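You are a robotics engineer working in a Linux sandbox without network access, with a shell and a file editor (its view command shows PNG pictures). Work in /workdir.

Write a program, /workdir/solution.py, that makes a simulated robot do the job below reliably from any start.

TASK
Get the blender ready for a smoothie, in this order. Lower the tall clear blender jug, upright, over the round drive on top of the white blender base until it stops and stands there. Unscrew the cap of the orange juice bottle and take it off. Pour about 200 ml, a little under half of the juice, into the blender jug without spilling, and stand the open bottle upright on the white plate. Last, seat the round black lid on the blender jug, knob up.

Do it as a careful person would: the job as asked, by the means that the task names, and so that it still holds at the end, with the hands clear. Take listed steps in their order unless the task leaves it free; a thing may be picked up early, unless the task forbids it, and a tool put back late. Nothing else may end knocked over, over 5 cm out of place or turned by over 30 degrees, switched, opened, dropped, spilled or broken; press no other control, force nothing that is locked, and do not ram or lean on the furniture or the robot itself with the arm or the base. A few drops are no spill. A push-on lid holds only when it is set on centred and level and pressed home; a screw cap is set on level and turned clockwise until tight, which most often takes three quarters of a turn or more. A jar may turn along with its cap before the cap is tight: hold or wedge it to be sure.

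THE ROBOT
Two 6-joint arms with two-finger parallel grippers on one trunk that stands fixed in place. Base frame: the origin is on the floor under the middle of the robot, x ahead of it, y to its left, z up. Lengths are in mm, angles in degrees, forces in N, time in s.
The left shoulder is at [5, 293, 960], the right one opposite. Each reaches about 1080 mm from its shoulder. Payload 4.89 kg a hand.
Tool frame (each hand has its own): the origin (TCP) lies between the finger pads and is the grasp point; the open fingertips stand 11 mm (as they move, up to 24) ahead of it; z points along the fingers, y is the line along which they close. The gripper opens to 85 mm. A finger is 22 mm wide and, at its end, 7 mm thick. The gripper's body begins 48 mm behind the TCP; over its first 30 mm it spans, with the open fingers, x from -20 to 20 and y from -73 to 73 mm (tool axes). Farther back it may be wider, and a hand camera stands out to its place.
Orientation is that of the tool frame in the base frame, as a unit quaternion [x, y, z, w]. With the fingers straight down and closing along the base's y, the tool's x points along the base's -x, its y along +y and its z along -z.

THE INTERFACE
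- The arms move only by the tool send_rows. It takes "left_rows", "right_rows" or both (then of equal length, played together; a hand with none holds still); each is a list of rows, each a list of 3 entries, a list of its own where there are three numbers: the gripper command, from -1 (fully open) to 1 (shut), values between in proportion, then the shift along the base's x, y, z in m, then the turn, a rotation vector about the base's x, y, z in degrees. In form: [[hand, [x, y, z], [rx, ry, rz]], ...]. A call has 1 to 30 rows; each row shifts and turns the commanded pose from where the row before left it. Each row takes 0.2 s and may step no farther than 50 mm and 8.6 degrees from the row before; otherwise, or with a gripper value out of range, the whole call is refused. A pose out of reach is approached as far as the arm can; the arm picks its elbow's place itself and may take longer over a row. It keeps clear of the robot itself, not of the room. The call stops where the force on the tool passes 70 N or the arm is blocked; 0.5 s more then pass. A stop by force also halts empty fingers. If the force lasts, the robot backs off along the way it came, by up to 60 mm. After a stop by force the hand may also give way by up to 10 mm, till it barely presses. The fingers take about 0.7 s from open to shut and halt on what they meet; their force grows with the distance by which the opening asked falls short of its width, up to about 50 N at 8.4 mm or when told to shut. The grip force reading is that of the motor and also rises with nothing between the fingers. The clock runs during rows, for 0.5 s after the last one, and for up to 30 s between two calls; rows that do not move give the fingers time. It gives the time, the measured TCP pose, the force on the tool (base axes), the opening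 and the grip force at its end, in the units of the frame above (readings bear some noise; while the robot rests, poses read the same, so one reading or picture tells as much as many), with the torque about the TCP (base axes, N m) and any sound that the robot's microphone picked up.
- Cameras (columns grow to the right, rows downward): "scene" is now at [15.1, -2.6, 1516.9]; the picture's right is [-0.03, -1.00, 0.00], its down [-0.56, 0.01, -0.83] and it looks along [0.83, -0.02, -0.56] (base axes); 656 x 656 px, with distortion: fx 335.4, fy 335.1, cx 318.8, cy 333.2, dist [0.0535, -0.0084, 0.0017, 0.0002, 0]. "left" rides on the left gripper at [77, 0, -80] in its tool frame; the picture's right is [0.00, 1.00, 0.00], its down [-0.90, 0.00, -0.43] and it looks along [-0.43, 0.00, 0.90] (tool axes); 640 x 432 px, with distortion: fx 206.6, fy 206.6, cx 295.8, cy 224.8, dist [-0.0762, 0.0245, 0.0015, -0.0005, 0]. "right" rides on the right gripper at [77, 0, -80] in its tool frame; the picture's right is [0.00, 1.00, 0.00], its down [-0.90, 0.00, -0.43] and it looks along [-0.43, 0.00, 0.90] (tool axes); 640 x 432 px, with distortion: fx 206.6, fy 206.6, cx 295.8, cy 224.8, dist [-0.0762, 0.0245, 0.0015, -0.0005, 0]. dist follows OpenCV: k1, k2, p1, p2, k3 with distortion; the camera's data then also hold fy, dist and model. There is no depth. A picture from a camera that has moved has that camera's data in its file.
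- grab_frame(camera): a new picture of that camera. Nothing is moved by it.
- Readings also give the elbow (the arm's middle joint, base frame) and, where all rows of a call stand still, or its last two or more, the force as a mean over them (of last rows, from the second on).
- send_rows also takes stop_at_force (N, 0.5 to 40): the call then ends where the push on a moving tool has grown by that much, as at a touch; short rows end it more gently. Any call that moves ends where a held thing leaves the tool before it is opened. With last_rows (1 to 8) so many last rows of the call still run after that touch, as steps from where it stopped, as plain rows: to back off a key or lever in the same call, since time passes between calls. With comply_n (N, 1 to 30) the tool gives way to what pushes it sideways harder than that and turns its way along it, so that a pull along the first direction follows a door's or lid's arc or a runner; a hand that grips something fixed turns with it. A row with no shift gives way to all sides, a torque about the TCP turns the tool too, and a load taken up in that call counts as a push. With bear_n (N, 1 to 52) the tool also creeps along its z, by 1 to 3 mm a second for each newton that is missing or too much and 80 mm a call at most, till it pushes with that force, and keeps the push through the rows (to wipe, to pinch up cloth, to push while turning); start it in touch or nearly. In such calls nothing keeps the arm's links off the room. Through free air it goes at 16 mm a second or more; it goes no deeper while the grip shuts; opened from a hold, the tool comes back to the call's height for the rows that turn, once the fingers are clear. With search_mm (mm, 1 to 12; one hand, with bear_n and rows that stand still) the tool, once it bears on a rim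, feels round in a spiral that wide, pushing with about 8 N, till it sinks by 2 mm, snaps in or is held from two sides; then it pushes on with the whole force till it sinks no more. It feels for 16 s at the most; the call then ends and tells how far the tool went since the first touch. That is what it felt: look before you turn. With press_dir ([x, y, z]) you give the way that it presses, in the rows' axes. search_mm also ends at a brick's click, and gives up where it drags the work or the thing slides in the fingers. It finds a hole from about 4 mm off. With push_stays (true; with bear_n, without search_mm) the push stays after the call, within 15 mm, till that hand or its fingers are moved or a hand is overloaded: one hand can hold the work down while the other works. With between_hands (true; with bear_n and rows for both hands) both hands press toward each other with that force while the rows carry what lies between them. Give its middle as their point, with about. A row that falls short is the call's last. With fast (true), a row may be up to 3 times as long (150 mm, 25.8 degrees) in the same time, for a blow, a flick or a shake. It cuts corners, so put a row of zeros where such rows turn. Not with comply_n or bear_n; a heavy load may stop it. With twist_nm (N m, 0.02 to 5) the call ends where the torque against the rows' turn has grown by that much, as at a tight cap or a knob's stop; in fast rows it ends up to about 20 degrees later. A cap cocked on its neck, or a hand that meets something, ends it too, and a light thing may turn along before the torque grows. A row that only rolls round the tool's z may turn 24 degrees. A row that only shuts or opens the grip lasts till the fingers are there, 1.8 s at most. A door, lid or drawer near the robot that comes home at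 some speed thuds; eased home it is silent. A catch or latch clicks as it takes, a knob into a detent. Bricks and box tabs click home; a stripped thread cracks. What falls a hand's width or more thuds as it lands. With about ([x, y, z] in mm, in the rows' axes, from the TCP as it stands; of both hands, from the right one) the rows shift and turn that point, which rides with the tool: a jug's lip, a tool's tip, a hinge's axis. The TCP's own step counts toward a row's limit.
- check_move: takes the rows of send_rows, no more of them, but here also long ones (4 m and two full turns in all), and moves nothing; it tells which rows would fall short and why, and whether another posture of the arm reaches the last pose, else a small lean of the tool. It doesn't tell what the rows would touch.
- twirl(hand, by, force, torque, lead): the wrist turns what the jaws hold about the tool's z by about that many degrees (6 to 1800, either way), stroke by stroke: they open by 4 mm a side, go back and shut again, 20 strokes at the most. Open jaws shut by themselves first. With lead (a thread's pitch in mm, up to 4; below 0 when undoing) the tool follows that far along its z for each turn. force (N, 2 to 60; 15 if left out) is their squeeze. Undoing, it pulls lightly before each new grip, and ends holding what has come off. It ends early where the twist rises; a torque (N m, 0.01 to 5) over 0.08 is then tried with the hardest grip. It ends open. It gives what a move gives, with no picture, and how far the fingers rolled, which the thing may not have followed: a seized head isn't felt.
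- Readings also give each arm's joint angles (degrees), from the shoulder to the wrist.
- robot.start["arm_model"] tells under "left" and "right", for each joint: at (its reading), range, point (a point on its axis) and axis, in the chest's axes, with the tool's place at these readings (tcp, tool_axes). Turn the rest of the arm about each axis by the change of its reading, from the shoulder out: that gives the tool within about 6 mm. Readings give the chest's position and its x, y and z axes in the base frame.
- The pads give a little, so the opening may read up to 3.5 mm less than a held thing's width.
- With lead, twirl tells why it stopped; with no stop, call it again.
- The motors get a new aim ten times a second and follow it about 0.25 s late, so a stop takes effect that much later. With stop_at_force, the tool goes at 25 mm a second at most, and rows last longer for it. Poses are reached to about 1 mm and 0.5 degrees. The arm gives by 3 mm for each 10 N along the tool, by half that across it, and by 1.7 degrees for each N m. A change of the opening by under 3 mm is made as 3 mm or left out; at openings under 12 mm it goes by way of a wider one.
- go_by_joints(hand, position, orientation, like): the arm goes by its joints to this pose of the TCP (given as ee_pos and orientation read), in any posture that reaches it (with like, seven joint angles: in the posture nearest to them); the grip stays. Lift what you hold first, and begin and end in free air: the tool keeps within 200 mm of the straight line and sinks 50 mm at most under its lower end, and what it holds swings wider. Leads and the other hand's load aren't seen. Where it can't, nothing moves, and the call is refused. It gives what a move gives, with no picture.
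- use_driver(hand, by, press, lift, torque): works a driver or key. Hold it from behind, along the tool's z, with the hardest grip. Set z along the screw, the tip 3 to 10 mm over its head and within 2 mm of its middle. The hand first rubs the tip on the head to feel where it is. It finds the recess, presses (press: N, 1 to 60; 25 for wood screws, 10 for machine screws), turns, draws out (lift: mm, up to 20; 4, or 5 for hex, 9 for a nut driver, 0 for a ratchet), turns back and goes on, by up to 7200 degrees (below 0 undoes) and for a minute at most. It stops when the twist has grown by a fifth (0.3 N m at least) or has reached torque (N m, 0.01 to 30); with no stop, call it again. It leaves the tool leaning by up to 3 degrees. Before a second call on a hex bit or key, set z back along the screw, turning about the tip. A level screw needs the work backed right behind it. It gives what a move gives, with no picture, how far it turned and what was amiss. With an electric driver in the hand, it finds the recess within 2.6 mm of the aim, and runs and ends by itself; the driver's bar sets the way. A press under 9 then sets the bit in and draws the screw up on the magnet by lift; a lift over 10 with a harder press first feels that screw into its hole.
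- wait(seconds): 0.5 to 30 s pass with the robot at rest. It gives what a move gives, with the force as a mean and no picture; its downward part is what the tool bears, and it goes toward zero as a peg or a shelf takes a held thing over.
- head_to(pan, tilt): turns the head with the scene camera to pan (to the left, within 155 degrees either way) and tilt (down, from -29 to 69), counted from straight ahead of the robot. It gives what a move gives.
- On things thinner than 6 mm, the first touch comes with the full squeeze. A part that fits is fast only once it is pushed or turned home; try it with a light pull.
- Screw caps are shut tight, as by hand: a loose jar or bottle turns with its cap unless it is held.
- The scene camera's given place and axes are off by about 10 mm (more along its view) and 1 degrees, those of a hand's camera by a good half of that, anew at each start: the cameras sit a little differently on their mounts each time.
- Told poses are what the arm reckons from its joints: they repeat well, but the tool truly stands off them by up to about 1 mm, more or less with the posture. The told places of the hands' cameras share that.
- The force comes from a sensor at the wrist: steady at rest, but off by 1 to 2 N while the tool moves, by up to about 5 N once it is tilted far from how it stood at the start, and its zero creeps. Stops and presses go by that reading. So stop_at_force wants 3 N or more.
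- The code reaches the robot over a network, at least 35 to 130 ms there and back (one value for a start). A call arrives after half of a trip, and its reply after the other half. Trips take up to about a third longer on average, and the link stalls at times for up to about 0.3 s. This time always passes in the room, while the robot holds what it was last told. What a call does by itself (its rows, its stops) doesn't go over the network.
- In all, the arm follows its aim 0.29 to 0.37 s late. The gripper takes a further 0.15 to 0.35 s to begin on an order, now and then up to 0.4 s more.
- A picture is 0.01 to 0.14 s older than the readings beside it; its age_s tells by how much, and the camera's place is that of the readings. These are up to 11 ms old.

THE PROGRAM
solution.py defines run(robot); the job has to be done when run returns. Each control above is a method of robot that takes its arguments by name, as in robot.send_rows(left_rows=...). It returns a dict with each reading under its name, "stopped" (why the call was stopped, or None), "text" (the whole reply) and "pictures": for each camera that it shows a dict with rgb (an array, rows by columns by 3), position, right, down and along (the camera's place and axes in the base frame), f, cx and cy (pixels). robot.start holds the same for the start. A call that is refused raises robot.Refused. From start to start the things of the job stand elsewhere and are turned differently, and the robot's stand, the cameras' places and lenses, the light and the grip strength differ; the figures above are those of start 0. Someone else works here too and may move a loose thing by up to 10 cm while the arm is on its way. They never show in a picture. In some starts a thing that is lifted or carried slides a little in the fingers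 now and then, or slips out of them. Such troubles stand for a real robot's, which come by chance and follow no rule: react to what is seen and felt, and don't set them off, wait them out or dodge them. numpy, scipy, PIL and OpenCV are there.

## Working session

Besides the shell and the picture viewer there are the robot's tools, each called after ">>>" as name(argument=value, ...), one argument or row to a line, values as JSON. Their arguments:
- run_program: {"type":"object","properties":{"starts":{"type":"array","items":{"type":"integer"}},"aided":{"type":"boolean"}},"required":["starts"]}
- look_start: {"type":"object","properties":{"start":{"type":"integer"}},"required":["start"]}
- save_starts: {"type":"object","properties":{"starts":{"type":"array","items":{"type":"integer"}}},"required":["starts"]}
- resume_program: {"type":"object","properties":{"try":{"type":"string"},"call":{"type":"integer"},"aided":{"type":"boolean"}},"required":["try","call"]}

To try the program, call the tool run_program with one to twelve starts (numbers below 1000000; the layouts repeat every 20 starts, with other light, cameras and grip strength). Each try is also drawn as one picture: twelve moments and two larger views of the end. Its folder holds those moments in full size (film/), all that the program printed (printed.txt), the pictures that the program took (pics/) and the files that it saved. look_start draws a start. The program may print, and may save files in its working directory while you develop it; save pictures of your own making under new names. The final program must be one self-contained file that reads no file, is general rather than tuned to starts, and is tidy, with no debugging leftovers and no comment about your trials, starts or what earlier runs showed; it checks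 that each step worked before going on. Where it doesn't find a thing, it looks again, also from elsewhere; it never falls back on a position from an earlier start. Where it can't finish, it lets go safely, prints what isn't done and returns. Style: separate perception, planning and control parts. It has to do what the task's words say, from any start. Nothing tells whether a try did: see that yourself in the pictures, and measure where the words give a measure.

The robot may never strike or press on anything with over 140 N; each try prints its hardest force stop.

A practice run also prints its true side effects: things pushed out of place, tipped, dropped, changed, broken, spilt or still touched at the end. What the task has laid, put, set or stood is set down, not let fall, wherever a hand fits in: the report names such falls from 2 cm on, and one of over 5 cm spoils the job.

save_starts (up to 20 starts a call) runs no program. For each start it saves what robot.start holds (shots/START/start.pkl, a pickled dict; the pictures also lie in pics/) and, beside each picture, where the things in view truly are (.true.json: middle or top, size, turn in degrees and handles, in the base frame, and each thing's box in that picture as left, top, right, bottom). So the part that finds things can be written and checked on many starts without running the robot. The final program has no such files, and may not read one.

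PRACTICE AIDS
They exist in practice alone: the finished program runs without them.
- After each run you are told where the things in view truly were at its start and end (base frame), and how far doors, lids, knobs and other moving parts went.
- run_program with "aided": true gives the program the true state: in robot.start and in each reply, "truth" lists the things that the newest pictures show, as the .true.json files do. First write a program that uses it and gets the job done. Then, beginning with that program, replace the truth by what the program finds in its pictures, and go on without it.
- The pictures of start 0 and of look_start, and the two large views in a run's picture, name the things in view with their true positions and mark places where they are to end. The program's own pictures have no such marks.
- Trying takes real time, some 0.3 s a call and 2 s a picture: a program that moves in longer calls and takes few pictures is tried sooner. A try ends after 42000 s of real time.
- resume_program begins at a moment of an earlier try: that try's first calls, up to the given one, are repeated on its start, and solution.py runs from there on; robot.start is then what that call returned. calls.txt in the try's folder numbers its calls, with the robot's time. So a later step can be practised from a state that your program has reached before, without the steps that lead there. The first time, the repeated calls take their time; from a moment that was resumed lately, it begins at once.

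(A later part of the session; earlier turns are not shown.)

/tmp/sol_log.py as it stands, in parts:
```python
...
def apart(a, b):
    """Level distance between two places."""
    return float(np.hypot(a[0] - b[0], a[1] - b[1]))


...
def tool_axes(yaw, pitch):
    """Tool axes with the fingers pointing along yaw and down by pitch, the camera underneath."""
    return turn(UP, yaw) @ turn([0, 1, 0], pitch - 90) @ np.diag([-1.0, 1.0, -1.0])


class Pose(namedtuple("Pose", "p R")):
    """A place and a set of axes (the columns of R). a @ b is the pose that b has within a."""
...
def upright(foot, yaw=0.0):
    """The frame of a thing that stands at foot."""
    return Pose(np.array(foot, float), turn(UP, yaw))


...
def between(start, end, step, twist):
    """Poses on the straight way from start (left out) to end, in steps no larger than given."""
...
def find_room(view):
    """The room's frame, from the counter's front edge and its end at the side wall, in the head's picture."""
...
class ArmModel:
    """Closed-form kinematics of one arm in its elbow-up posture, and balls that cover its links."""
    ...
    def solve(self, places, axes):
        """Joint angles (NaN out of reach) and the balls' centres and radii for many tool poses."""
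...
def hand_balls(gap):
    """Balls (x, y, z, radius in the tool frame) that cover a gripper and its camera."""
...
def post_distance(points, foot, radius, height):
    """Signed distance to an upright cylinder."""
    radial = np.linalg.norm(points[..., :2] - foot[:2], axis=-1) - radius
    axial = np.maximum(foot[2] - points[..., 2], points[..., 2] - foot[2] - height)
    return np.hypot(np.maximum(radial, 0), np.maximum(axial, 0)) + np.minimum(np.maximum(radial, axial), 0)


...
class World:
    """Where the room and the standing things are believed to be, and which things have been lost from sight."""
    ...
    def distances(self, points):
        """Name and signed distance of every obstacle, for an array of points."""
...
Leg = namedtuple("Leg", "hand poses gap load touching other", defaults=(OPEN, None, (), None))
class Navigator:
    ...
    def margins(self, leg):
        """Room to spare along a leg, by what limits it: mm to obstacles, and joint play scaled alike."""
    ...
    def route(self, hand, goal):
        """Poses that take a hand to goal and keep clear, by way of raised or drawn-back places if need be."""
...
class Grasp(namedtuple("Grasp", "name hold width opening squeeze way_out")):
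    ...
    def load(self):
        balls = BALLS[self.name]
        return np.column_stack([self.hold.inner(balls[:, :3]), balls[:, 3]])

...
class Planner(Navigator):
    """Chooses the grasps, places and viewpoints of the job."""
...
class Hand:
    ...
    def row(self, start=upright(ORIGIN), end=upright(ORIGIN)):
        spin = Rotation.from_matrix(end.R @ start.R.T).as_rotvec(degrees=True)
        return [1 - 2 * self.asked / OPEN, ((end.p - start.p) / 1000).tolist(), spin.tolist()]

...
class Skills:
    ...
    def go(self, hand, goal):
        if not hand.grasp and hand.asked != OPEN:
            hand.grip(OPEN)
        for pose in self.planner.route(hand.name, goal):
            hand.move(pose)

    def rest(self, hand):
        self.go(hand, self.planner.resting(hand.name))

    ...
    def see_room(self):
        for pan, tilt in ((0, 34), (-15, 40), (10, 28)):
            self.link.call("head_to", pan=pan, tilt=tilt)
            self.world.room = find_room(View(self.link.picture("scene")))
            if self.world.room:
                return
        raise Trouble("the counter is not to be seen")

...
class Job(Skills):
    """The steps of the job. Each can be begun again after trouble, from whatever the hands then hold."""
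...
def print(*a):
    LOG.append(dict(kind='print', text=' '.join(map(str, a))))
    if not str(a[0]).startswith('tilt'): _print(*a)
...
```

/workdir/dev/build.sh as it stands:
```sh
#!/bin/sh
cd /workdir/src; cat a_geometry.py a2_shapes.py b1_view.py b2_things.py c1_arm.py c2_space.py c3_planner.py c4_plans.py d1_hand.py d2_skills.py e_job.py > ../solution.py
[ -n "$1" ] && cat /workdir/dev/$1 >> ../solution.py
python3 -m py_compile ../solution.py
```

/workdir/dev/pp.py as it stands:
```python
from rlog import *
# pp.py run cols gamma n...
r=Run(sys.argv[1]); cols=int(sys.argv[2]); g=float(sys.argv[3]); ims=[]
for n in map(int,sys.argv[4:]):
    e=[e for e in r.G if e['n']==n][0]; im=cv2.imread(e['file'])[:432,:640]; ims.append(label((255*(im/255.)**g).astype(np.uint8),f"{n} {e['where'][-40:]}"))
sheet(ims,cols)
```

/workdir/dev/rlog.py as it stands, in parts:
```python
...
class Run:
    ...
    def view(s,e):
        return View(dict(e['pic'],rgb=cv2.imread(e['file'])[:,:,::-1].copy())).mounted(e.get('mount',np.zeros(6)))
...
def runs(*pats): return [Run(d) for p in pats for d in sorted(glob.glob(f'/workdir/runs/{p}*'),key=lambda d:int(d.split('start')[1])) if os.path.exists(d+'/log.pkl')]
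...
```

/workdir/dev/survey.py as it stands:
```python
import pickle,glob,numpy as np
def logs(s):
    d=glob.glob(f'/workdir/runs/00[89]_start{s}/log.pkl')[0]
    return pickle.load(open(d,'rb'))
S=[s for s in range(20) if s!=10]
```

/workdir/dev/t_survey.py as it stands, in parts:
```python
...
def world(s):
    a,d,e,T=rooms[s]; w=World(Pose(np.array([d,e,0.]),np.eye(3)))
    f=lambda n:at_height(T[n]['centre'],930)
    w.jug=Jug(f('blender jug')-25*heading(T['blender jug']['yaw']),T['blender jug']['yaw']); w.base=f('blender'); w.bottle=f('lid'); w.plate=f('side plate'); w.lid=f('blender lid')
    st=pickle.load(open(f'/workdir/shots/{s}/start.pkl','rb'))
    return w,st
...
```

```bash
cd /workdir; cat > dev/e11.py <<'E'

import pickle
def run(robot):
    job = Job(robot); job.see_room(); job.world.surveyed = True; rng = np.random.default_rng(int(job.world.room.p[0]+job.world.room.p[1])%1000); out = []
    job.rest(job.left); job.rest(job.right); F = job.world.room.p[0]
    for H, s in ((job.right, -1), (job.left, 1)):
        for a in ((F+20, 80, 1180, 0, 60), (F-60, 180, 1120, -10, 35), (F+40, 0, 1330, 30, 55), (F-30, 200, 1300, -30, 45)):
            try: job.go(H, Pose(np.array([a[0], s*a[1], a[2]], float), tool_axes(s*a[3], a[4])))
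            except Trouble as t: print(t); continue
            for i in range(60):
                goal = Pose(rng.uniform([220, -150, 1000], [520, 400, 1450]) * [1, s, 1], tool_axes(s*rng.uniform(-70, 80), rng.uniform(10, 80)))
                way = ([H.pose] + between(H.pose, goal, 12, 2.5))[:31]
                r = robot.check_move(**{H.name + '_rows': [H.row(a, b) for a, b in zip(way, way[1:])]})
                out.append((H.name, [tuple(p) for p in way], r['text']))
        job.rest(H)
    pickle.dump(out, open('probe.pkl', 'wb'))
E
dev/build.sh e11.py
```

```text
(no output)
```

>>> run_program(
  starts=[16,3],
  aided=true,
)

```text
start 16: the program ran to its end; ended at 78 s after 437 calls; force stops 0; side effects: none; picture: runs/020_start16/film.png
truly, at the start (base frame, mm): blender jug middle [509.0, 76.0, 1033.0], turned 4.0 degrees; blender middle [875.0, 96.0, 1005.0], turned 160.0 degrees; orange juice bottle middle [496.0, -147.0, 1029.0], turned -126.0 degrees; side plate middle [512.0, -327.0, 940.0], turned -99.0 degrees; blender lid middle [495.0, 328.0, 949.0], turned 106.0 degrees; lid middle [496.0, -147.0, 1123.0], turned -126.0 degrees
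truly, at the end (base frame, mm): blender jug middle [509.0, 76.0, 1033.0], turned 4.0 degrees; blender middle [875.0, 96.0, 1005.0], turned 160.0 degrees; orange juice bottle middle [496.0, -147.0, 1029.0], turned -126.0 degrees; side plate middle [512.0, -327.0, 940.0], turned -99.0 degrees; blender lid middle [495.0, 328.0, 949.0], turned 106.0 degrees; lid middle [496.0, -147.0, 1123.0], turned -126.0 degrees; sandwich press switch middle [619.0, 260.0, 958.0], turned to -7.0 degrees (shut -7.0, open 7.0); cereal beaker middle [510.0, 570.0, 985.0], turned 90.0 degrees
truly, parts that move: sandwich press switch turns from -7 (shut) to 7 (open) degrees: -7 at the start, -7 to -7 on the way, -7 at the end; bread bin lid turns from 0 (shut) to 78 (open) degrees: -0 at the start, -0 to -0 on the way, -0 at the end; sandwich press plate turns from 0 (shut) to 100 (open) degrees: -0 at the start, -0 to -0 on the way, -0 at the end
there is no clear way for the right hand

start 3: the program ran to its end; ended at 49 s after 375 calls; force stops 0; side effects: none; picture: runs/020_start3/film.png
truly, at the start (base frame, mm): blender jug middle [609.0, 146.0, 1033.0], turned -114.0 degrees; blender middle [820.0, -20.0, 1005.0], turned -90.0 degrees; orange juice bottle middle [612.0, -45.0, 1029.0], turned 109.0 degrees; side plate middle [615.0, -368.0, 940.0], turned -82.0 degrees; blender lid middle [597.0, 391.0, 949.0], turned 65.0 degrees; lid middle [612.0, -45.0, 1123.0], turned 109.0 degrees
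truly, at the end (base frame, mm): blender jug middle [609.0, 146.0, 1033.0], turned -114.0 degrees; blender middle [820.0, -20.0, 1005.0], turned -90.0 degrees; orange juice bottle middle [612.0, -45.0, 1029.0], turned 109.0 degrees; side plate middle [615.0, -368.0, 940.0], turned -82.0 degrees; blender lid middle [597.0, 391.0, 949.0], turned 65.0 degrees; lid middle [612.0, -45.0, 1123.0], turned 109.0 degrees; sandwich press switch middle [719.0, 260.0, 958.0], turned to -7.0 degrees (shut -7.0, open 7.0); cereal beaker middle [610.0, 570.0, 985.0], turned 90.0 degrees
truly, parts that move: sandwich press switch turns from -7 (shut) to 7 (open) degrees: -7 at the start, -7 to -7 on the way, -7 at the end; blender speed dial turns from 0 (shut) to 120 (open) degrees: 0 at the start, 0 to 0 on the way, 0 at the end; blender drive turns from 0 (shut) to 180 (open) degrees: 0 at the start, 0 to 0 on the way, 0 at the end; bread bin lid turns from 0 (shut) to 78 (open) degrees: -0 at the start, -0 to -0 on the way, -0 at the end; sandwich press plate turns from 0 (shut) to 100 (open) degrees: -0 at the start, -0 to -0 on the way, -0 at the end
there is no clear way for the left hand
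the left hand was stopped (stopped in row 10 (left hand): the arm was blocked; the commanded pose is now the measured one)
```

```bash
cd /workdir/dev; cat > t_body.py <<'E'
from lib import *
import re,collections
st=pickle.load(open('/workdir/shots/0/start.pkl','rb')); chest=np.array(st['chest position'])
arms={h:ArmModel(st['arm_model'][h],chest) for h in('left','right')}
def body(h,P):
    p=np.array([a[0] for a in P]); M=np.array([a[1] for a in P]); j,c,r=arms[h].solve(p,M); b=hand_balls(85)
    return j,np.concatenate([c,p[:,None]+np.einsum('nij,kj->nki',M,b[:,:3])],1),np.r_[r,b[:,3]]
D=[]
for f in glob.glob('/workdir/runs/020*/probe.pkl'):
    for h,P,t in pickle.load(open(f,'rb')):
        m=re.search(r'\(row (\d+): ([^;]*);',t); k=int(m.group(1)) if m else len(P); why=m.group(2) if m else 'ok'
        j,c,r=body(h,P); D.append((h,k,why,j,c,r,P))
if __name__=='__main__':
    print(collections.Counter(d[2] for d in D))
    for h,k,why,j,c,r,P in [d for d in D if d[2]!='ok'][:70]:
        cc=c[k]; m=post_distance(cc[1:],np.array([-30.,0,0]),65,1620)-r[1:]; b=m.argmin()+1; G=np.linalg.norm(cc[:,None]-cc[None],axis=-1)-r[:,None]-r[None]
        print(h[0],k,why[-14:],np.round(j[k]),'mast',b,np.round(m.min()),np.round(cc[b]),'fore',np.round(G[9:17,27:].min()),'up',np.round(G[:9,17:].min()))
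E
python3 t_body.py
```

```text
Counter({'ok': 667, "the arm would meet the robot's body": 75, "the arm can't take that pose from this posture": 21, 'the arm would meet the other arm': 8, 'joint 3 at its end (1 is at the shoulder)': 8, 'the arm is stretched': 1})
r 21 m this posture [nan nan nan nan nan nan] mast 1 nan [nan nan nan] fore nan up nan
r 30 m this posture [nan nan nan nan nan nan] mast 1 nan [nan nan nan] fore nan up nan
r 19 e robot's body [ 62.   2.  85. 103. 149.  68.] mast 21 40.0 [ 122.  -22. 1400.] fore 32.0 up 252.0
r 27 m this posture [nan nan nan nan nan nan] mast 1 nan [nan nan nan] fore nan up nan
r 24 e robot's body [ 53. -37. 138. 137. 147.  49.] mast 25 76.0 [  57. -166. 1295.] fore 33.0 up 140.0
r 22 e robot's body [ 55.  34. 106. 187. 155.  38.] mast 8 40.0 [  70. -141. 1314.] fore 26.0 up 268.0
r 21 m this posture [nan nan nan nan nan nan] mast 1 nan [nan nan nan] fore nan up nan
r 9 e robot's body [  6. -38. 160. 183.  80.  -5.] mast 1 172.0 [  -5. -288. 1027.] fore 93.0 up 18.0
r 15 e robot's body [ 46. -13. 109. 125. 148.  54.] mast 21 110.0 [ 151. -130. 1319.] fore 32.0 up 248.0
r 14 e robot's body [ 51.  19. 115. 177. 151.  40.] mast 8 95.0 [  28. -221. 1363.] fore 29.0 up 243.0
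r 26 e robot's body [ 69.  -8. 107. 149. 149.  35.] mast 25 -33.0 [  48.  -10. 1405.] fore 31.0 up 258.0
r 18 e robot's body [ 36.   1. 134. 172. 150.  43.] mast 21 161.0 [ 196. -155. 1094.] fore 31.0 up 166.0
r 12 e robot's body [ 56.  -6. 122. 138. 146.  63.] mast 20 62.0 [ 119.  -90. 1207.] fore 34.0 up 209.0
r 12 e robot's body [ 53.  -5. 113. 136. 147.  55.] mast 21 79.0 [ 141.  -88. 1248.] fore 34.0 up 238.0
r 21 m this posture [nan nan nan nan nan nan] mast 1 nan [nan nan nan] fore nan up nan
r 12 e robot's body [ 16. -46. 159. 176. 103.   6.] mast 21 182.0 [  65. -280. 1077.] fore 75.0 up 19.0
r 27 e robot's body [ 76.  12.  56.  79. 148.  77.] mast 21 -43.0 [  33.   30. 1517.] fore 33.0 up 252.0
r 29 e robot's body [-44. -72. 143. 112.  33. -39.] mast 8 -34.0 [-125.  -30. 1088.] fore 121.0 up 116.0
r 14 e robot's body [ 60.   3.  93. 119. 148.  65.] mast 21 55.0 [ 137.  -17. 1338.] fore 32.0 up 255.0
r 30 e robot's body [-44. -75. 147. 109.  33. -41.] mast 8 -25.0 [-134.  -28. 1068.] fore 121.0 up 98.0
r 28  the other arm [ 73.   7.  81.  69. 142. 114.] mast 21 -22.0 [  58.   23. 1398.] fore 27.0 up 253.0
r 21 e robot's body [ 53.   5.  90. 121. 148.  57.] mast 21 115.0 [ 197.  -13. 1335.] fore 32.0 up 255.0
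r 24 e robot's body [ 55.  12. 110. 153. 147.  52.] mast 21 100.0 [ 183.  -14. 1155.] fore 33.0 up 252.0
r 16 m this posture [nan nan nan nan nan nan] mast 1 nan [nan nan nan] fore nan up nan
r 19 e robot's body [-39. -58. 119.  78.  64. -55.] mast 8 -9.0 [-127.  -77. 1185.] fore 105.0 up 205.0
r 24 e robot's body [ 42. -12. 131. 152. 150.  45.] mast 21 128.0 [ 146. -165. 1168.] fore 31.0 up 171.0
r 22 e robot's body [ 47. -20. 117. 124. 148.  48.] mast 25 101.0 [ 167.  -78. 1375.] fore 33.0 up 226.0
r 23 e robot's body [-41. -51. 122.  75.  69. -79.] mast 8 -24.0 [ -91.  -90. 1227.] fore 101.0 up 163.0
r 20 e robot's body [ 56.  -2. 110. 129. 148.  57.] mast 21 64.0 [ 134.  -67. 1257.] fore 31.0 up 247.0
r 23  the shoulder) [39. nan nan nan 99. 48.] mast 1 nan [nan nan nan] fore nan up nan
l 20  the other arm [ 51.  38.  22.  53. 124. 102.] mast 8 49.0 [ 107.  120. 1293.] fore 57.0 up 257.0
l 29 m this posture [nan nan nan nan nan nan] mast 1 nan [nan nan nan] fore nan up nan
l 24 e robot's body [-39. -67. 137.  69.  44. -90.] mast 8 -3.0 [-147.   56. 1126.] fore 116.0 up 92.0
l 25 e robot's body [-42. -63. 145.  99.  48. -63.] mast 8 -26.0 [-121.   56. 1155.] fore 114.0 up 98.0
l 23  the shoulder) [ 53.  nan  nan  nan 118.  96.] mast 1 nan [nan nan nan] fore nan up nan
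l 28 e robot's body [-41. -59. 141.  91.  58. -72.] mast 8 -26.0 [-113.   67. 1181.] fore 108.0 up 106.0
l 17 e robot's body [ 45.  -4. 108. 123. 147.  63.] mast 21 133.0 [ 197.   95. 1282.] fore 34.0 up 251.0
l 23 e robot's body [-44. -69. 135.  82.  46. -63.] mast 8 -37.0 [-120.   35. 1110.] fore 115.0 up 126.0
l 24 e robot's body [ -5. -60. 160. 160.  79.  -5.] mast 2 157.0 [ -75.  270. 1045.] fore 94.0 up 13.0
l 28  the shoulder) [41. nan nan nan 90.  1.] mast 1 nan [nan nan nan] fore nan up nan
l 10  the shoulder) [ 45.  nan  nan  nan 120. 101.] mast 1 nan [nan nan nan] fore nan up nan
l 19 e robot's body [ 41.  -5. 103. 103. 151.  81.] mast 21 159.0 [ 221.  104. 1328.] fore 30.0 up 252.0
l 16 e robot's body [ 59.  -4.  81.  98. 148.  65.] mast 21 46.0 [ 112.   71. 1463.] fore 33.0 up 252.0
l 16 e robot's body [ 53.  -7.  98. 105. 148.  74.] mast 21 82.0 [ 144.   86. 1365.] fore 32.0 up 252.0
l 24  the other arm [ 71.  29.  49.  27. 142. 146.] mast 8 46.0 [ -15.  179. 1333.] fore 20.0 up 223.0
l 19 e robot's body [ 55.  -7.  76.  94. 148.  62.] mast 21 67.0 [ 118.  101. 1510.] fore 32.0 up 251.0
r 27 e robot's body [ 37. -22.  88.  78. 151.  76.] mast 21 142.0 [ 119. -207. 1507.] fore 30.0 up 252.0
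r 16 e robot's body [ 59. -24. 114. 136. 148.  39.] mast 25 33.0 [  75.  -98. 1425.] fore 33.0 up 234.0
r 17 e robot's body [ 63. -25. 140. 138. 147.  64.] mast 25 23.0 [  40. -114. 1229.] fore 34.0 up 131.0
r 22 e robot's body [ 57. -29. 159. 179. 129.  30.] mast 25 109.0 [  15. -216. 1164.] fore 53.0 up 20.0
r 16 e robot's body [ 55.  12. 104. 125. 148.  74.] mast 21 109.0 [ 192.   -2. 1203.] fore 32.0 up 256.0
r 18 e robot's body [-45. -57. 118.  70.  32. -74.] mast 8 -51.0 [ -84.  -61. 1192.] fore 121.0 up 227.0
r 24 e robot's body [ 72.   1.  68.  73. 139.  84.] mast 20 -32.0 [  47.  -27. 1529.] fore 43.0 up 253.0
r 14  the shoulder) [ 55.  nan  nan  nan 123. 126.] mast 1 nan [nan nan nan] fore nan up nan
r 20 m is stretched [ 61.  nan  nan  nan 137. 152.] mast 1 nan [nan nan nan] fore nan up nan
r 27 e robot's body [ -7. -40. 160. 188.  60. -11.] mast 3 153.0 [ -88. -264. 1155.] fore 107.0 up 21.0
r 24 m this posture [nan nan nan nan nan nan] mast 1 nan [nan nan nan] fore nan up nan
r 13 e robot's body [ 51.   6.  89.  93. 154.  92.] mast 21 134.0 [ 216.  -17. 1348.] fore 27.0 up 251.0
r 25 m this posture [nan nan nan nan nan nan] mast 1 nan [nan nan nan] fore nan up nan
r 29 m this posture [nan nan nan nan nan nan] mast 1 nan [nan nan nan] fore nan up nan
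r 16 e robot's body [ 62. -10.  78.  74. 153.  83.] mast 25 26.0 [ 107.   -2. 1546.] fore 28.0 up 252.0
r 27 m this posture [nan nan nan nan nan nan] mast 1 nan [nan nan nan] fore nan up nan
r 16 e robot's body [ 68. -31. 104. 119. 150.  40.] mast 25 50.0 [  -1. -159. 1520.] fore 30.0 up 255.0
r 28 e robot's body [ 57.  16. 101. 145. 146.  56.] mast 8 106.0 [   0. -237. 1368.] fore 35.0 up 262.0
r 25 e robot's body [ 39. -32. 119. 121. 147.  46.] mast 25 122.0 [ 150. -148. 1408.] fore 33.0 up 219.0
r 20 e robot's body [ 61. -20. 114. 108. 147.  69.] mast 25 15.0 [  87.  -47. 1368.] fore 33.0 up 233.0
r 20 e robot's body [ 61. -24. 134. 128. 148.  67.] mast 25 20.0 [  60.  -96. 1256.] fore 33.0 up 156.0
r 18 e robot's body [ 64. -14. 118. 121. 148.  63.] mast 25 6.0 [  85.  -22. 1319.] fore 32.0 up 221.0
r 22 e robot's body [ 47.  -5. 114. 139. 148.  49.] mast 21 112.0 [ 172. -100. 1240.] fore 32.0 up 234.0
r 20 e robot's body [ 53.  -0.  85. 131. 150.  37.] mast 21 99.0 [ 178.  -44. 1401.] fore 31.0 up 258.0
```

```bash
cd /workdir/dev; cat > t_body2.py <<'E'
from t_body import *
from rlog import runs,Run
def mg(j,c,r,lim):
    m={}
    L=lim.copy(); L[2]=(12,158); L[4]=(20,144)
    m['j']=3*np.minimum(j-L[:,0],L[:,1]-j).min(axis=1)
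    m['mast']=(post_distance(c[:,1:],np.array([-30.,0,0]),65,1620)-r[1:]).min(axis=1)
    m['own']=(np.linalg.norm(c[:,18:,None]-c[:,None,:3],axis=-1)-r[18:,None]-r[:3]-12).min(axis=(1,2))
    return m
print(arms['right'].limits)
for h,k,why,j,c,r,P in D:
    if 'body' in why:
        m=mg(j,c,r,arms[h].limits); t=np.min(list(m.values()),axis=0)
        if t[k]>-6: print(h,k,np.round(j[k]),{a:round(b[k]) for a,b in m.items()})
R=Run('017_start7'); room=None
v=[e for e in R.G if e['args']['camera']=='scene'][0]; room=find_room(R.view(v)); print(room.p)
W=World(); W.room=room; W.surveyed=True
for e in R.L:
    if e['kind']=='send_rows' and 'blocked' in (e['read']['stopped'] or ''):
        x=e['read']; p=[(np.array(x['right_ee_pos']),Rotation.from_quat(x['right_orientation']).as_matrix())]; j,c,r=body('right',p)
        print(e['n'],x['right_joint angles'],np.round(j),x['right_elbow'],[(n,round((d-r)[:,1:].min()),int((d-r)[:,1:].argmin()+1)) for n,d in W.distances(c) if (d-r)[:,1:].min()<60],np.round(c[0,[16,17,20,21,25]]).tolist())
E
python3 t_body2.py; tail -8 ../runs/020_start3/calls.txt; cat ../runs/020_start3/printed.txt
```

```text
[[-170.  170.]
 [ -95.  112.]
 [   2.  164.]
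 [ -66.  273.]
 [-170.  170.]
 [-175.  175.]]
right 9 [  6. -38. 160. 183.  80.  -5.] {'j': -6, 'mast': 172, 'own': 6}
right 12 [ 16. -46. 159. 176. 103.   6.] {'j': -4, 'mast': 182, 'own': 7}
left 24 [-39. -67. 137.  69.  44. -90.] {'j': 63, 'mast': -3, 'own': 80}
left 24 [ -5. -60. 160. 160.  79.  -5.] {'j': -6, 'mast': 157, 'own': 1}
right 22 [ 57. -29. 159. 179. 129.  30.] {'j': -4, 'mast': 109, 'own': 8}
right 27 [ -7. -40. 160. 188.  60. -11.] {'j': -5, 'mast': 153, 'own': 9}
left 6 [-12. -69. 160. 151.  65. -13.] {'j': -5, 'mast': 137, 'own': 3}
left 7 [-40. -80. 149. 103.  37. -49.] {'j': 26, 'mast': 5, 'own': 73}
left 12 [-39. -62. 137. 100.  36. -60.] {'j': 49, 'mast': -4, 'own': 135}
[ 440. -658.    0.]
125 [63.7, -20.7, 0.0, 125.5, 105.8, 148.3, 90.5] [[ 64. -21. 126. 106. 148.  91.]] [-13.0, -552.1, 1357.8] [('side wall', 40, 6), ('pinboard', 20, 6), ('mast', 1, 25)] [[155.0, -212.0, 1257.0], [179.0, -224.0, 1257.0], [41.0, -156.0, 1257.0], [30.0, -178.0, 1257.0], [66.0, -57.0, 1272.0]]
127 [60.0, -22.8, 0.0, 123.6, 106.8, 143.4, 83.8] [[ 60. -23. 124. 107. 143.  84.]] [-28.2, -558.9, 1352.0] [('side wall', 32, 6), ('pinboard', 12, 6), ('mast', 23, 25)] [[164.0, -226.0, 1278.0], [187.0, -239.0, 1278.0], [54.0, -162.0, 1278.0], [42.0, -184.0, 1275.0], [86.0, -67.0, 1303.0]]
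129 [59.9, -21.3, 0.0, 115.9, 100.2, 143.2, 83.6] [[ 60. -21. 116. 100. 143.  84.]] [-24.0, -550.0, 1356.0] [('side wall', 41, 6), ('pinboard', 21, 6), ('mast', 25, 25)] [[172.0, -213.0, 1325.0], [196.0, -226.0, 1325.0], [62.0, -149.0, 1325.0], [50.0, -170.0, 1322.0], [94.0, -54.0, 1349.0]]
131 [56.7, -21.8, 0.0, 107.5, 97.3, 134.9, 72.0] [[ 57. -22. 108.  97. 135.  72.]] [-33.3, -547.8, 1355.1] [('side wall', 43, 6), ('pinboard', 23, 6), ('mast', 45, 25)] [[182.0, -222.0, 1384.0], [204.0, -237.0, 1384.0], [75.0, -152.0, 1384.0], [62.0, -173.0, 1379.0], [112.0, -64.0, 1421.0]]
158 [64.6, -20.3, 0.0, 124.3, 103.2, 148.4, 93.0] [[ 65. -20. 124. 103. 148.  93.]] [-9.0, -549.9, 1358.9] [('side wall', 41, 6), ('pinboard', 21, 6), ('mast', -4, 25)] [[154.0, -207.0, 1264.0], [178.0, -218.0, 1264.0], [39.0, -152.0, 1264.0], [28.0, -175.0, 1264.0], [63.0, -53.0, 1275.0]]
159 [61.0, -22.6, 0.0, 123.9, 107.2, 145.1, 83.7] [[ 61. -23. 124. 107. 145.  84.]] [-25.1, -560.2, 1352.1] [('side wall', 32, 6), ('pinboard', 12, 6), ('mast', 17, 25)] [[161.0, -223.0, 1275.0], [185.0, -236.0, 1275.0], [50.0, -162.0, 1275.0], [38.0, -183.0, 1273.0], [79.0, -66.0, 1300.0]]
368 43.1 s check_move
369 43.2 s check_move
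370 43.2 s check_move
371 43.3 s check_move
372 43.4 s check_move
373 43.4 s check_move
374 46.2 s send_rows
375 48.5 s send_rows
there is no clear way for the left hand
the left hand was stopped (stopped in row 10 (left hand): the arm was blocked; the commanded pose is now the measured one)
```

View /workdir/runs/020_start3/film.png

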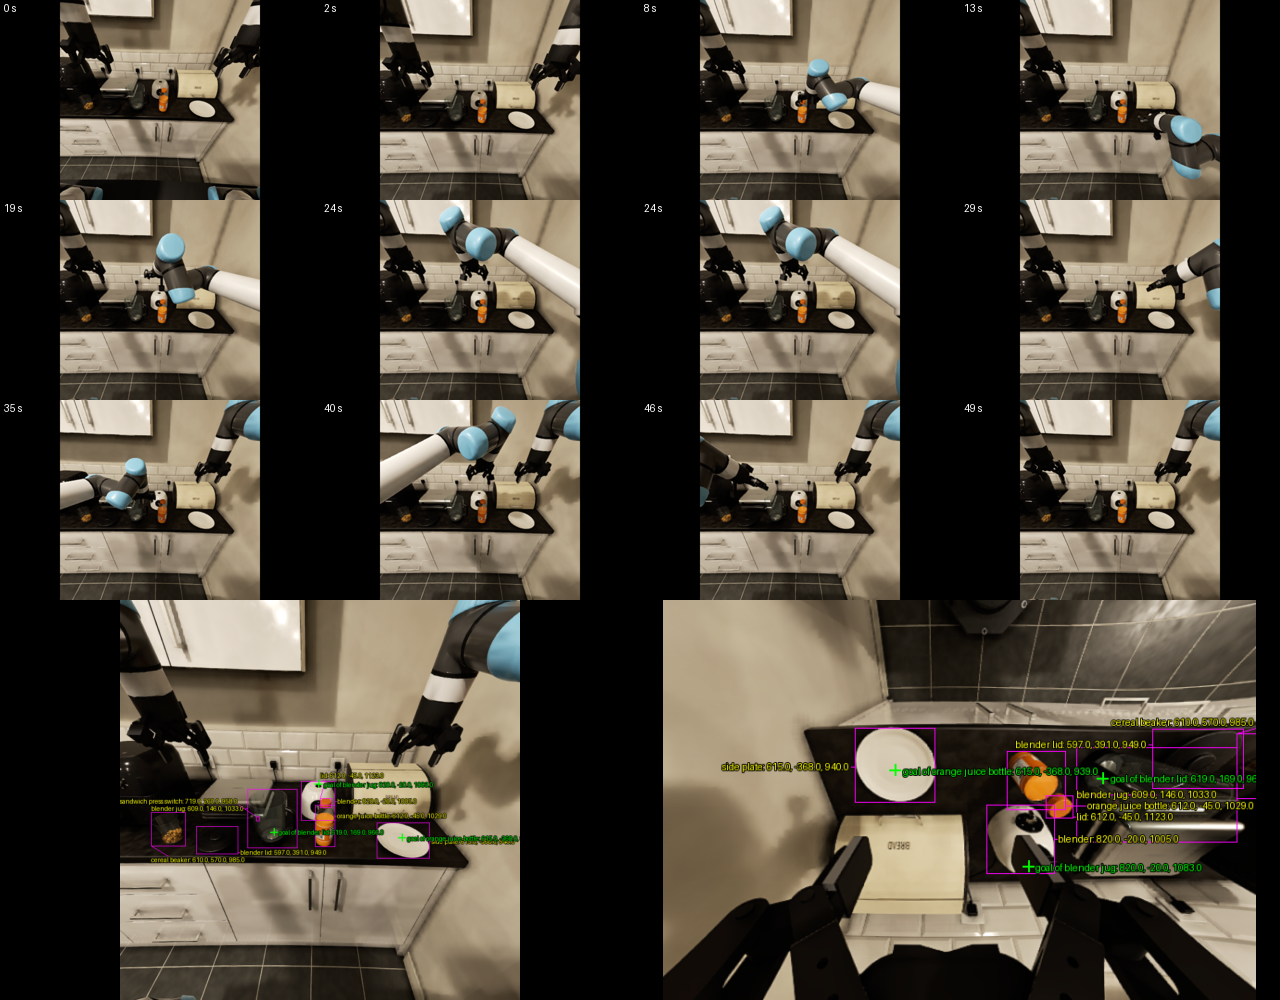

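```bash
cd /workdir/dev; cat > t_body3.py <<'E'
from t_body import *
D2=pickle.load(open('/workdir/runs/020_start3/probe.pkl','rb'))
print([ (h,np.round(P[0][0]).tolist()) for h,P,t in D2[::60]])
st=pickle.load(open('/workdir/shots/3/start.pkl','rb')); W=World(); W.room=upright([520,-608,0]); W.surveyed=True
L=pickle.load(open('layouts.pkl','rb')); print(L[3]['room']); W.room=upright(L[3]['room']); F=W.room.p[0]
now={'left':Pose(*D2[-1][1][0]),'right':Pose(np.array([F-10,-260,1330]),tool_axes(0,80))}
N=Planner(st,W,lambda h:Leg(h,[now[h]]))
goal=Pose(np.array([F-30,200,1300]),tool_axes(-30,45)); way=N.route('left',goal); print([np.round(w.p) for w in way])
P=[now['left']]
for w in way: P+=between(P[-1],w,45,8)
j,c,r=body('left',[tuple(p) for p in P]); print(np.round(j)); print(np.round(c[:,6])); print({k:round(v) for k,v in N.margins(Leg('left',P)).items()})
E
python3 t_body3.py; ls ../runs/020_start3/film ../runs/020_start3
```

```text
[('right', [530.0, -80.0, 1180.0]), ('right', [450.0, -180.0, 1120.0]), ('right', [550.0, -0.0, 1330.0]), ('right', [480.0, -200.0, 1300.0]), ('left', [530.0, 79.0, 1180.0]), ('left', [550.0, 0.0, 1331.0])]
[ 510. -554.    0.]
[array([ 480.,  200., 1300.])]
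[[ 40.  19.  50.  82. 123.  67.]
 [ 39.  11.  63.  94. 121.  56.]
 [ 36.   4.  73. 104. 118.  45.]
 [ 33.  -2.  81. 112. 113.  34.]
 [ 29.  -7.  89. 118. 107.  23.]
 [ 23. -13.  95. 123.  99.  13.]
 [ 17. -18. 100. 125.  90.   2.]
 [  9. -22. 104. 125.  80.  -9.]
 [  0. -27. 107. 121.  69. -22.]]
[[ 157.  324. 1363.]
 [ 117.  362. 1377.]
 [  80.  393. 1384.]
 [  44.  418. 1385.]
 [   8.  437. 1382.]
 [ -29.  448. 1375.]
 [ -67.  448. 1365.]
 [-101.  435. 1353.]
 [-130.  410. 1340.]]
{'joints': 111, 'counter': 358, 'side wall': 431, 'pinboard': 411, 'back wall': 565, 'cupboard': 295, 'airer': -18, 'bread bin': 278, 'sandwich press': 297, 'beaker': 394, 'air fryer': 361, 'trunk': 174, 'mast': 105, 'own arm': 264, 'other arm': 92}
../runs/020_start3:
calls.txt
film
film.png
pics
printed.txt
probe.pkl
solution.py

../runs/020_start3/film:
00_0s.png
01_2s.png
02_8s.png
03_13s.png
04_19s.png
05_24s.png
06_24s.png
07_29s.png
08_35s.png
09_40s.png
10_46s.png
11_49s.png
```

```bash
cd /workdir/dev; for s in 21 26 12; do python3 rlog.py 017_start$s seat_lid | grep -v tilt.*weighed | head -16; done; python3 - <<'E'
from rlog import *
for r in runs('017'):
    last={}
    for e in r.G:
        for k,t in e['now'].items():
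            if k in last and apart(t['foot'],last[k][0])>6 and k not in e['held'] and k not in last[k][2] and k!='cap': print(r.name,k,last[k][1],'->',e['n'],e['where'][-40:],np.round(t['foot']-last[k][0]))
            last[k]=(t['foot'],e['n'],e['held'])
E
python3 pp.py 017_start3 3 0.5 188 192 195 207 211 214
```

```text
== 017_start21
  >> The jug holds about 210 ml of juice.
186 seat_lid/take_lid/find lid 1 0.67 [0.4 0.1 0.5]
189 seat_lid/take_lid/find lid 2 0.63 [0.4 0.7 0.5]
192 seat_lid/take_lid/confirm/sight lid 1 0.54 [-1.   0.2  0.5]
196 seat_lid/take_lid/confirm/sight lid 1 0.17 [-42.8  19.4   0.5]
  >> Trying again: the lid is not where it was.
200 seat_lid/take_lid/find lid 1 0.64 [-0.6  0.5  0.5]
203 seat_lid/take_lid/find lid 2 0.59 [0.3 0.5 0.5]
206 seat_lid/take_lid/confirm/sight lid 1 0.40 [-1.8  2.3  0.5]
210 seat_lid/take_lid/confirm/sight lid 1 0.40 [-3.8  2.6  0.5]
213 seat_lid/take_lid/confirm/sight lid 1 0.31 [-5.5  3.8  0.5]
  >> Trying again: the lid is not where it was.
219 seat_lid/take_lid/find lid 1 0.63 [1.2 0.6 0.5]
222 seat_lid/take_lid/find lid 2 0.60 [0.9 0.6 0.5]
225 seat_lid/take_lid/confirm/sight lid 1 0.44 [-3.7 -2.8  0.5]
== 017_start26
  >> The jug holds about 210 ml of juice.
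186 seat_lid/take_lid/find lid 1 0.65 [-1.7 -0.2  0.5]
189 seat_lid/take_lid/find lid 2 0.63 [-1.7  0.1  0.5]
192 seat_lid/take_lid/confirm/sight lid 1 0.54 [-3.4  1.   0.5]
196 seat_lid/take_lid/confirm/sight lid 1 0.21 [-27.6  12.5   0.5]
  >> Trying again: the lid is not where it was.
200 seat_lid/take_lid/find lid 1 0.67 [-1.5  0.4  0.5]
203 seat_lid/take_lid/find lid 2 0.64 [-1.5 -0.2  0.5]
206 seat_lid/take_lid/confirm/sight lid 1 0.51 [-2.7  1.   0.5]
210 seat_lid/take_lid/confirm/sight lid 1 0.30 [-5.5  2.5  0.5]
213 seat_lid/take_lid/confirm/sight lid 1 0.36 [-3.9 -1.7  0.5]
  >> Trying again: the lid is not where it was.
219 seat_lid/take_lid/find lid 1 0.62 [-2.  -0.2  0.5]
222 seat_lid/take_lid/find lid 2 0.62 [-2.  -0.2  0.5]
225 seat_lid/take_lid/confirm/sight lid 1 0.47 [-2.  -2.6  0.5]
== 017_start12
  >> The jug holds about 213 ml of juice.
191 seat_lid/take_lid/find lid 1 0.69 [-0.9  0.9  0.5]
194 seat_lid/take_lid/find lid 2 0.63 [-0.3  0.9  0.5]
197 seat_lid/take_lid/confirm/sight lid 1 0.51 [-1.3  1.   0.5]
201 seat_lid/take_lid/confirm/sight lid 1 0.42 [-2.4  0.9  0.5]
204 seat_lid/take_lid/confirm/sight lid 1 0.38 [-2.4  0.2  0.5]
207 seat_lid/bring/go/move l [545.4, 171.2, 1362.4] [-1.0, -0.3, -0.8] 51.6  thud
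211   held lid centre err [ 0.5 -0.1 -0.5] tilt 9 gap 51.6
213 seat_lid/set_down/touch_down l [757.6, -19.8, 1325.4] [-0.5, 1.3, 0.4] 51.6 stopped in row 29 (left hand): the force on the tool changed by as muc 
214 seat_lid/set_down/touch_down l [757.8, -19.6, 1325.3] [0.2, -0.1, 1.0] 51.6 stopped in row 6 (left hand): the force on the tool changed by as much 
220 seat_lid raised_lid 1 0.79 [ 1.3 -2.  -1.7]
  >> The blender is ready.
017_start21 lid 192 -> 196 seat_lid/take_lid/confirm/look [ 49. -31.   0.]
017_start26 lid 192 -> 196 seat_lid/take_lid/confirm/look [ 20. -23.   0.]
```

View /workdir/view/m.png

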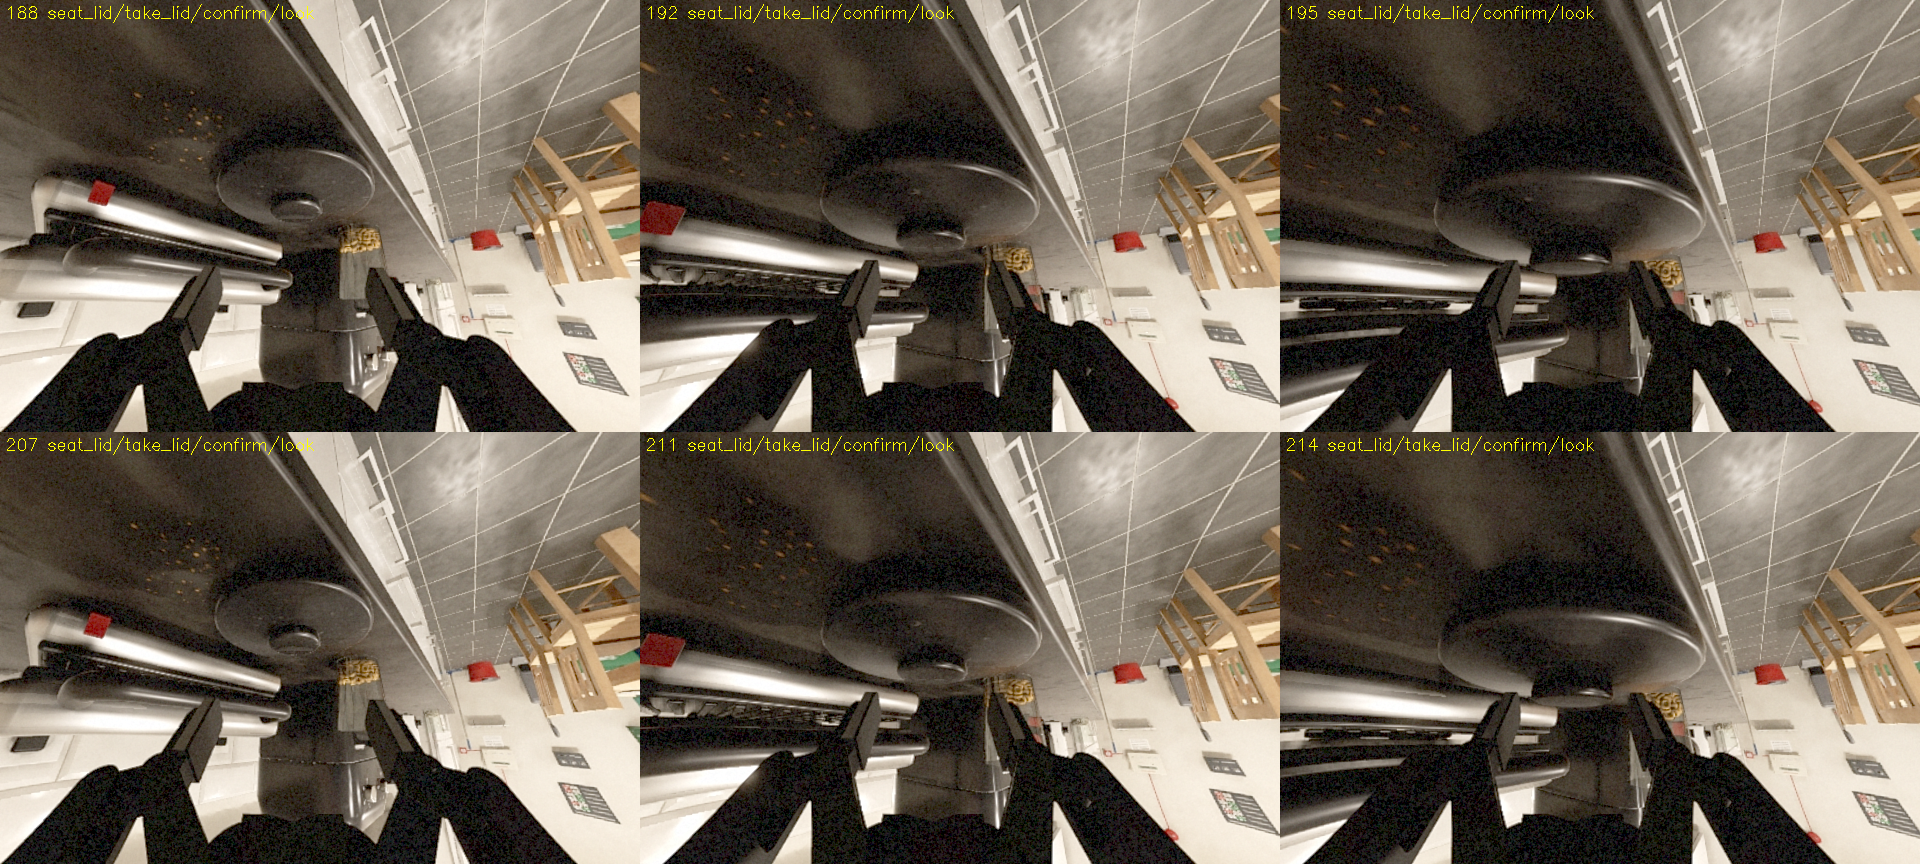

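```bash
cd /workdir/dev; python3 - <<'E'
from rlog import *
r=Run('017_start3'); print([(e['n'],e['where'][-28:]) for e in r.G][:12], [(e['n'],e['where'][-28:]) for e in r.G if 140<e['n']<190])
r=Run('017_start12')
for e in r.L:
    if e.get('n',0) in range(204,212) and e['kind']=='send_rows': R=e['read']; print(e['n'],e['where'],R['left_ee_pos'],R['left_force'],R.get('heard'),R['time'])
print([(r.name,e['n'],e['where'],e['read']['heard']) for r in runs('01') for e in r.L if e.get('read',{}).get('heard')])
E
python3 pp.py 017_start3 2 0.5 22 182
```

```text
[(3, 'survey/see_room'), (6, 'survey/calibrate/views/look'), (9, 'survey/find/views/look'), (12, 'survey/find/views/look'), (15, 'survey/find/views/look'), (18, 'survey/find/views/look'), (22, 'survey/calibrate/views/look'), (25, 'survey/find/views/look'), (28, 'survey/find/views/look'), (31, 'survey/find/views/look'), (34, 'survey/find/views/look'), (38, 'jug/take_jug/find/views/look')] [(142, 'pour/gauge/look'), (146, 'pour/gauge/look'), (150, 'pour/gauge/look'), (154, 'pour/gauge/look'), (158, 'pour/gauge/look'), (162, 'pour/gauge/look'), (167, 'stand_bottle/confirm/look'), (170, 'ttle/set_down/mind_hold/look'), (178, 'stand_bottle/confirm/look'), (182, 'lid/take_lid/find/views/look'), (185, 'lid/take_lid/find/views/look'), (188, 'at_lid/take_lid/confirm/look')]
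205 seat_lid/take_lid/close_on/grip [560.5, 362.7, 982.7] [-1.7, -0.5, 0.0] None 357.4
206 seat_lid/take_lid/lift/shift/move [560.4, 363.2, 1016.7] [-0.8, -0.4, -1.5] None 359.8
207 seat_lid/bring/go/move [545.4, 171.2, 1362.4] [-1.0, -0.3, -0.8] thud 364.7
208 seat_lid/bring/go/move [759.1, -19.3, 1363.0] [0.8, 0.4, -1.1] None 368.3
209 seat_lid/set_down/move [758.2, -20.3, 1361.7] [0.8, 0.1, -0.7] None 369.2
[('017_start12', 207, 'seat_lid/bring/go/move', 'thud')]
```

View /workdir/view/m.png

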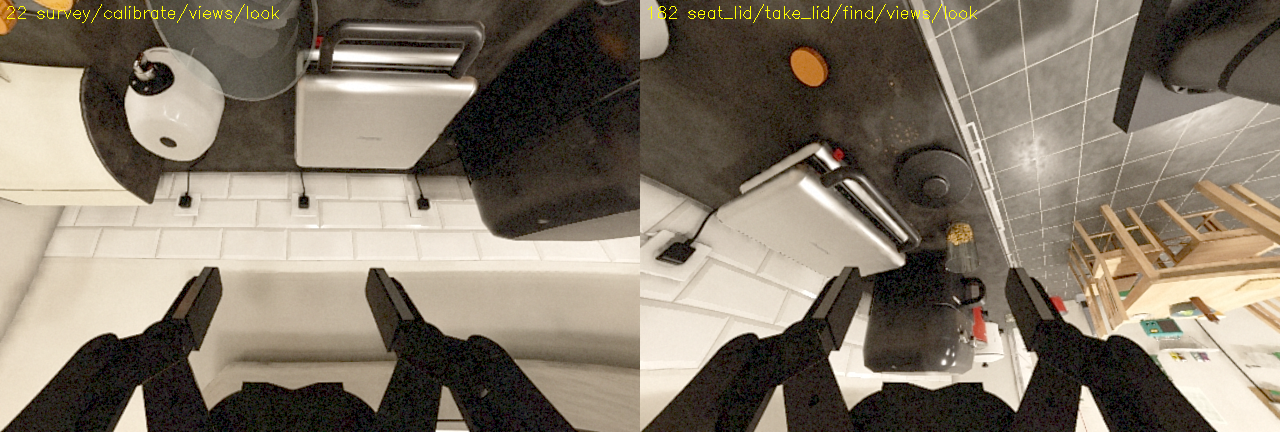

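```bash
cd /workdir/dev; python3 pp.py 017_start3 2 0.5 25 182; python3 - <<'E'
from rlog import *
r=Run('017_start12'); print(r.G[-1]['now'].keys())
for e in r.G:
    if e['n']>120 and 'cap' in e['now']: print(e['n'],e['now']['cap']['raw']['centre'],end='; ')
E
```

```text
dict_keys(['jug', 'base', 'bottle', 'plate', 'lid'])
130 [536.0, 58.0, 938.0]; 132 [536.0, 58.0, 938.0]; 139 [536.0, 58.0, 938.0]; 143 [536.0, 58.0, 938.0]; 147 [536.0, 58.0, 938.0]; 151 [536.0, 58.0, 938.0]; 155 [536.0, 58.0, 938.0]; 159 [536.0, 58.0, 938.0]; 163 [536.0, 58.0, 938.0]; 167 [536.0, 58.0, 938.0]; 171 [536.0, 58.0, 938.0]; 176 [536.0, 58.0, 938.0]; 179 [536.0, 58.0, 938.0]; 187 [536.0, 58.0, 938.0]; 191 [536.0, 58.0, 938.0]; 194 [536.0, 58.0, 938.0]; 197 [536.0, 58.0, 938.0]; 201 [536.0, 58.0, 938.0]; 204 [536.0, 58.0, 938.0]; 
```

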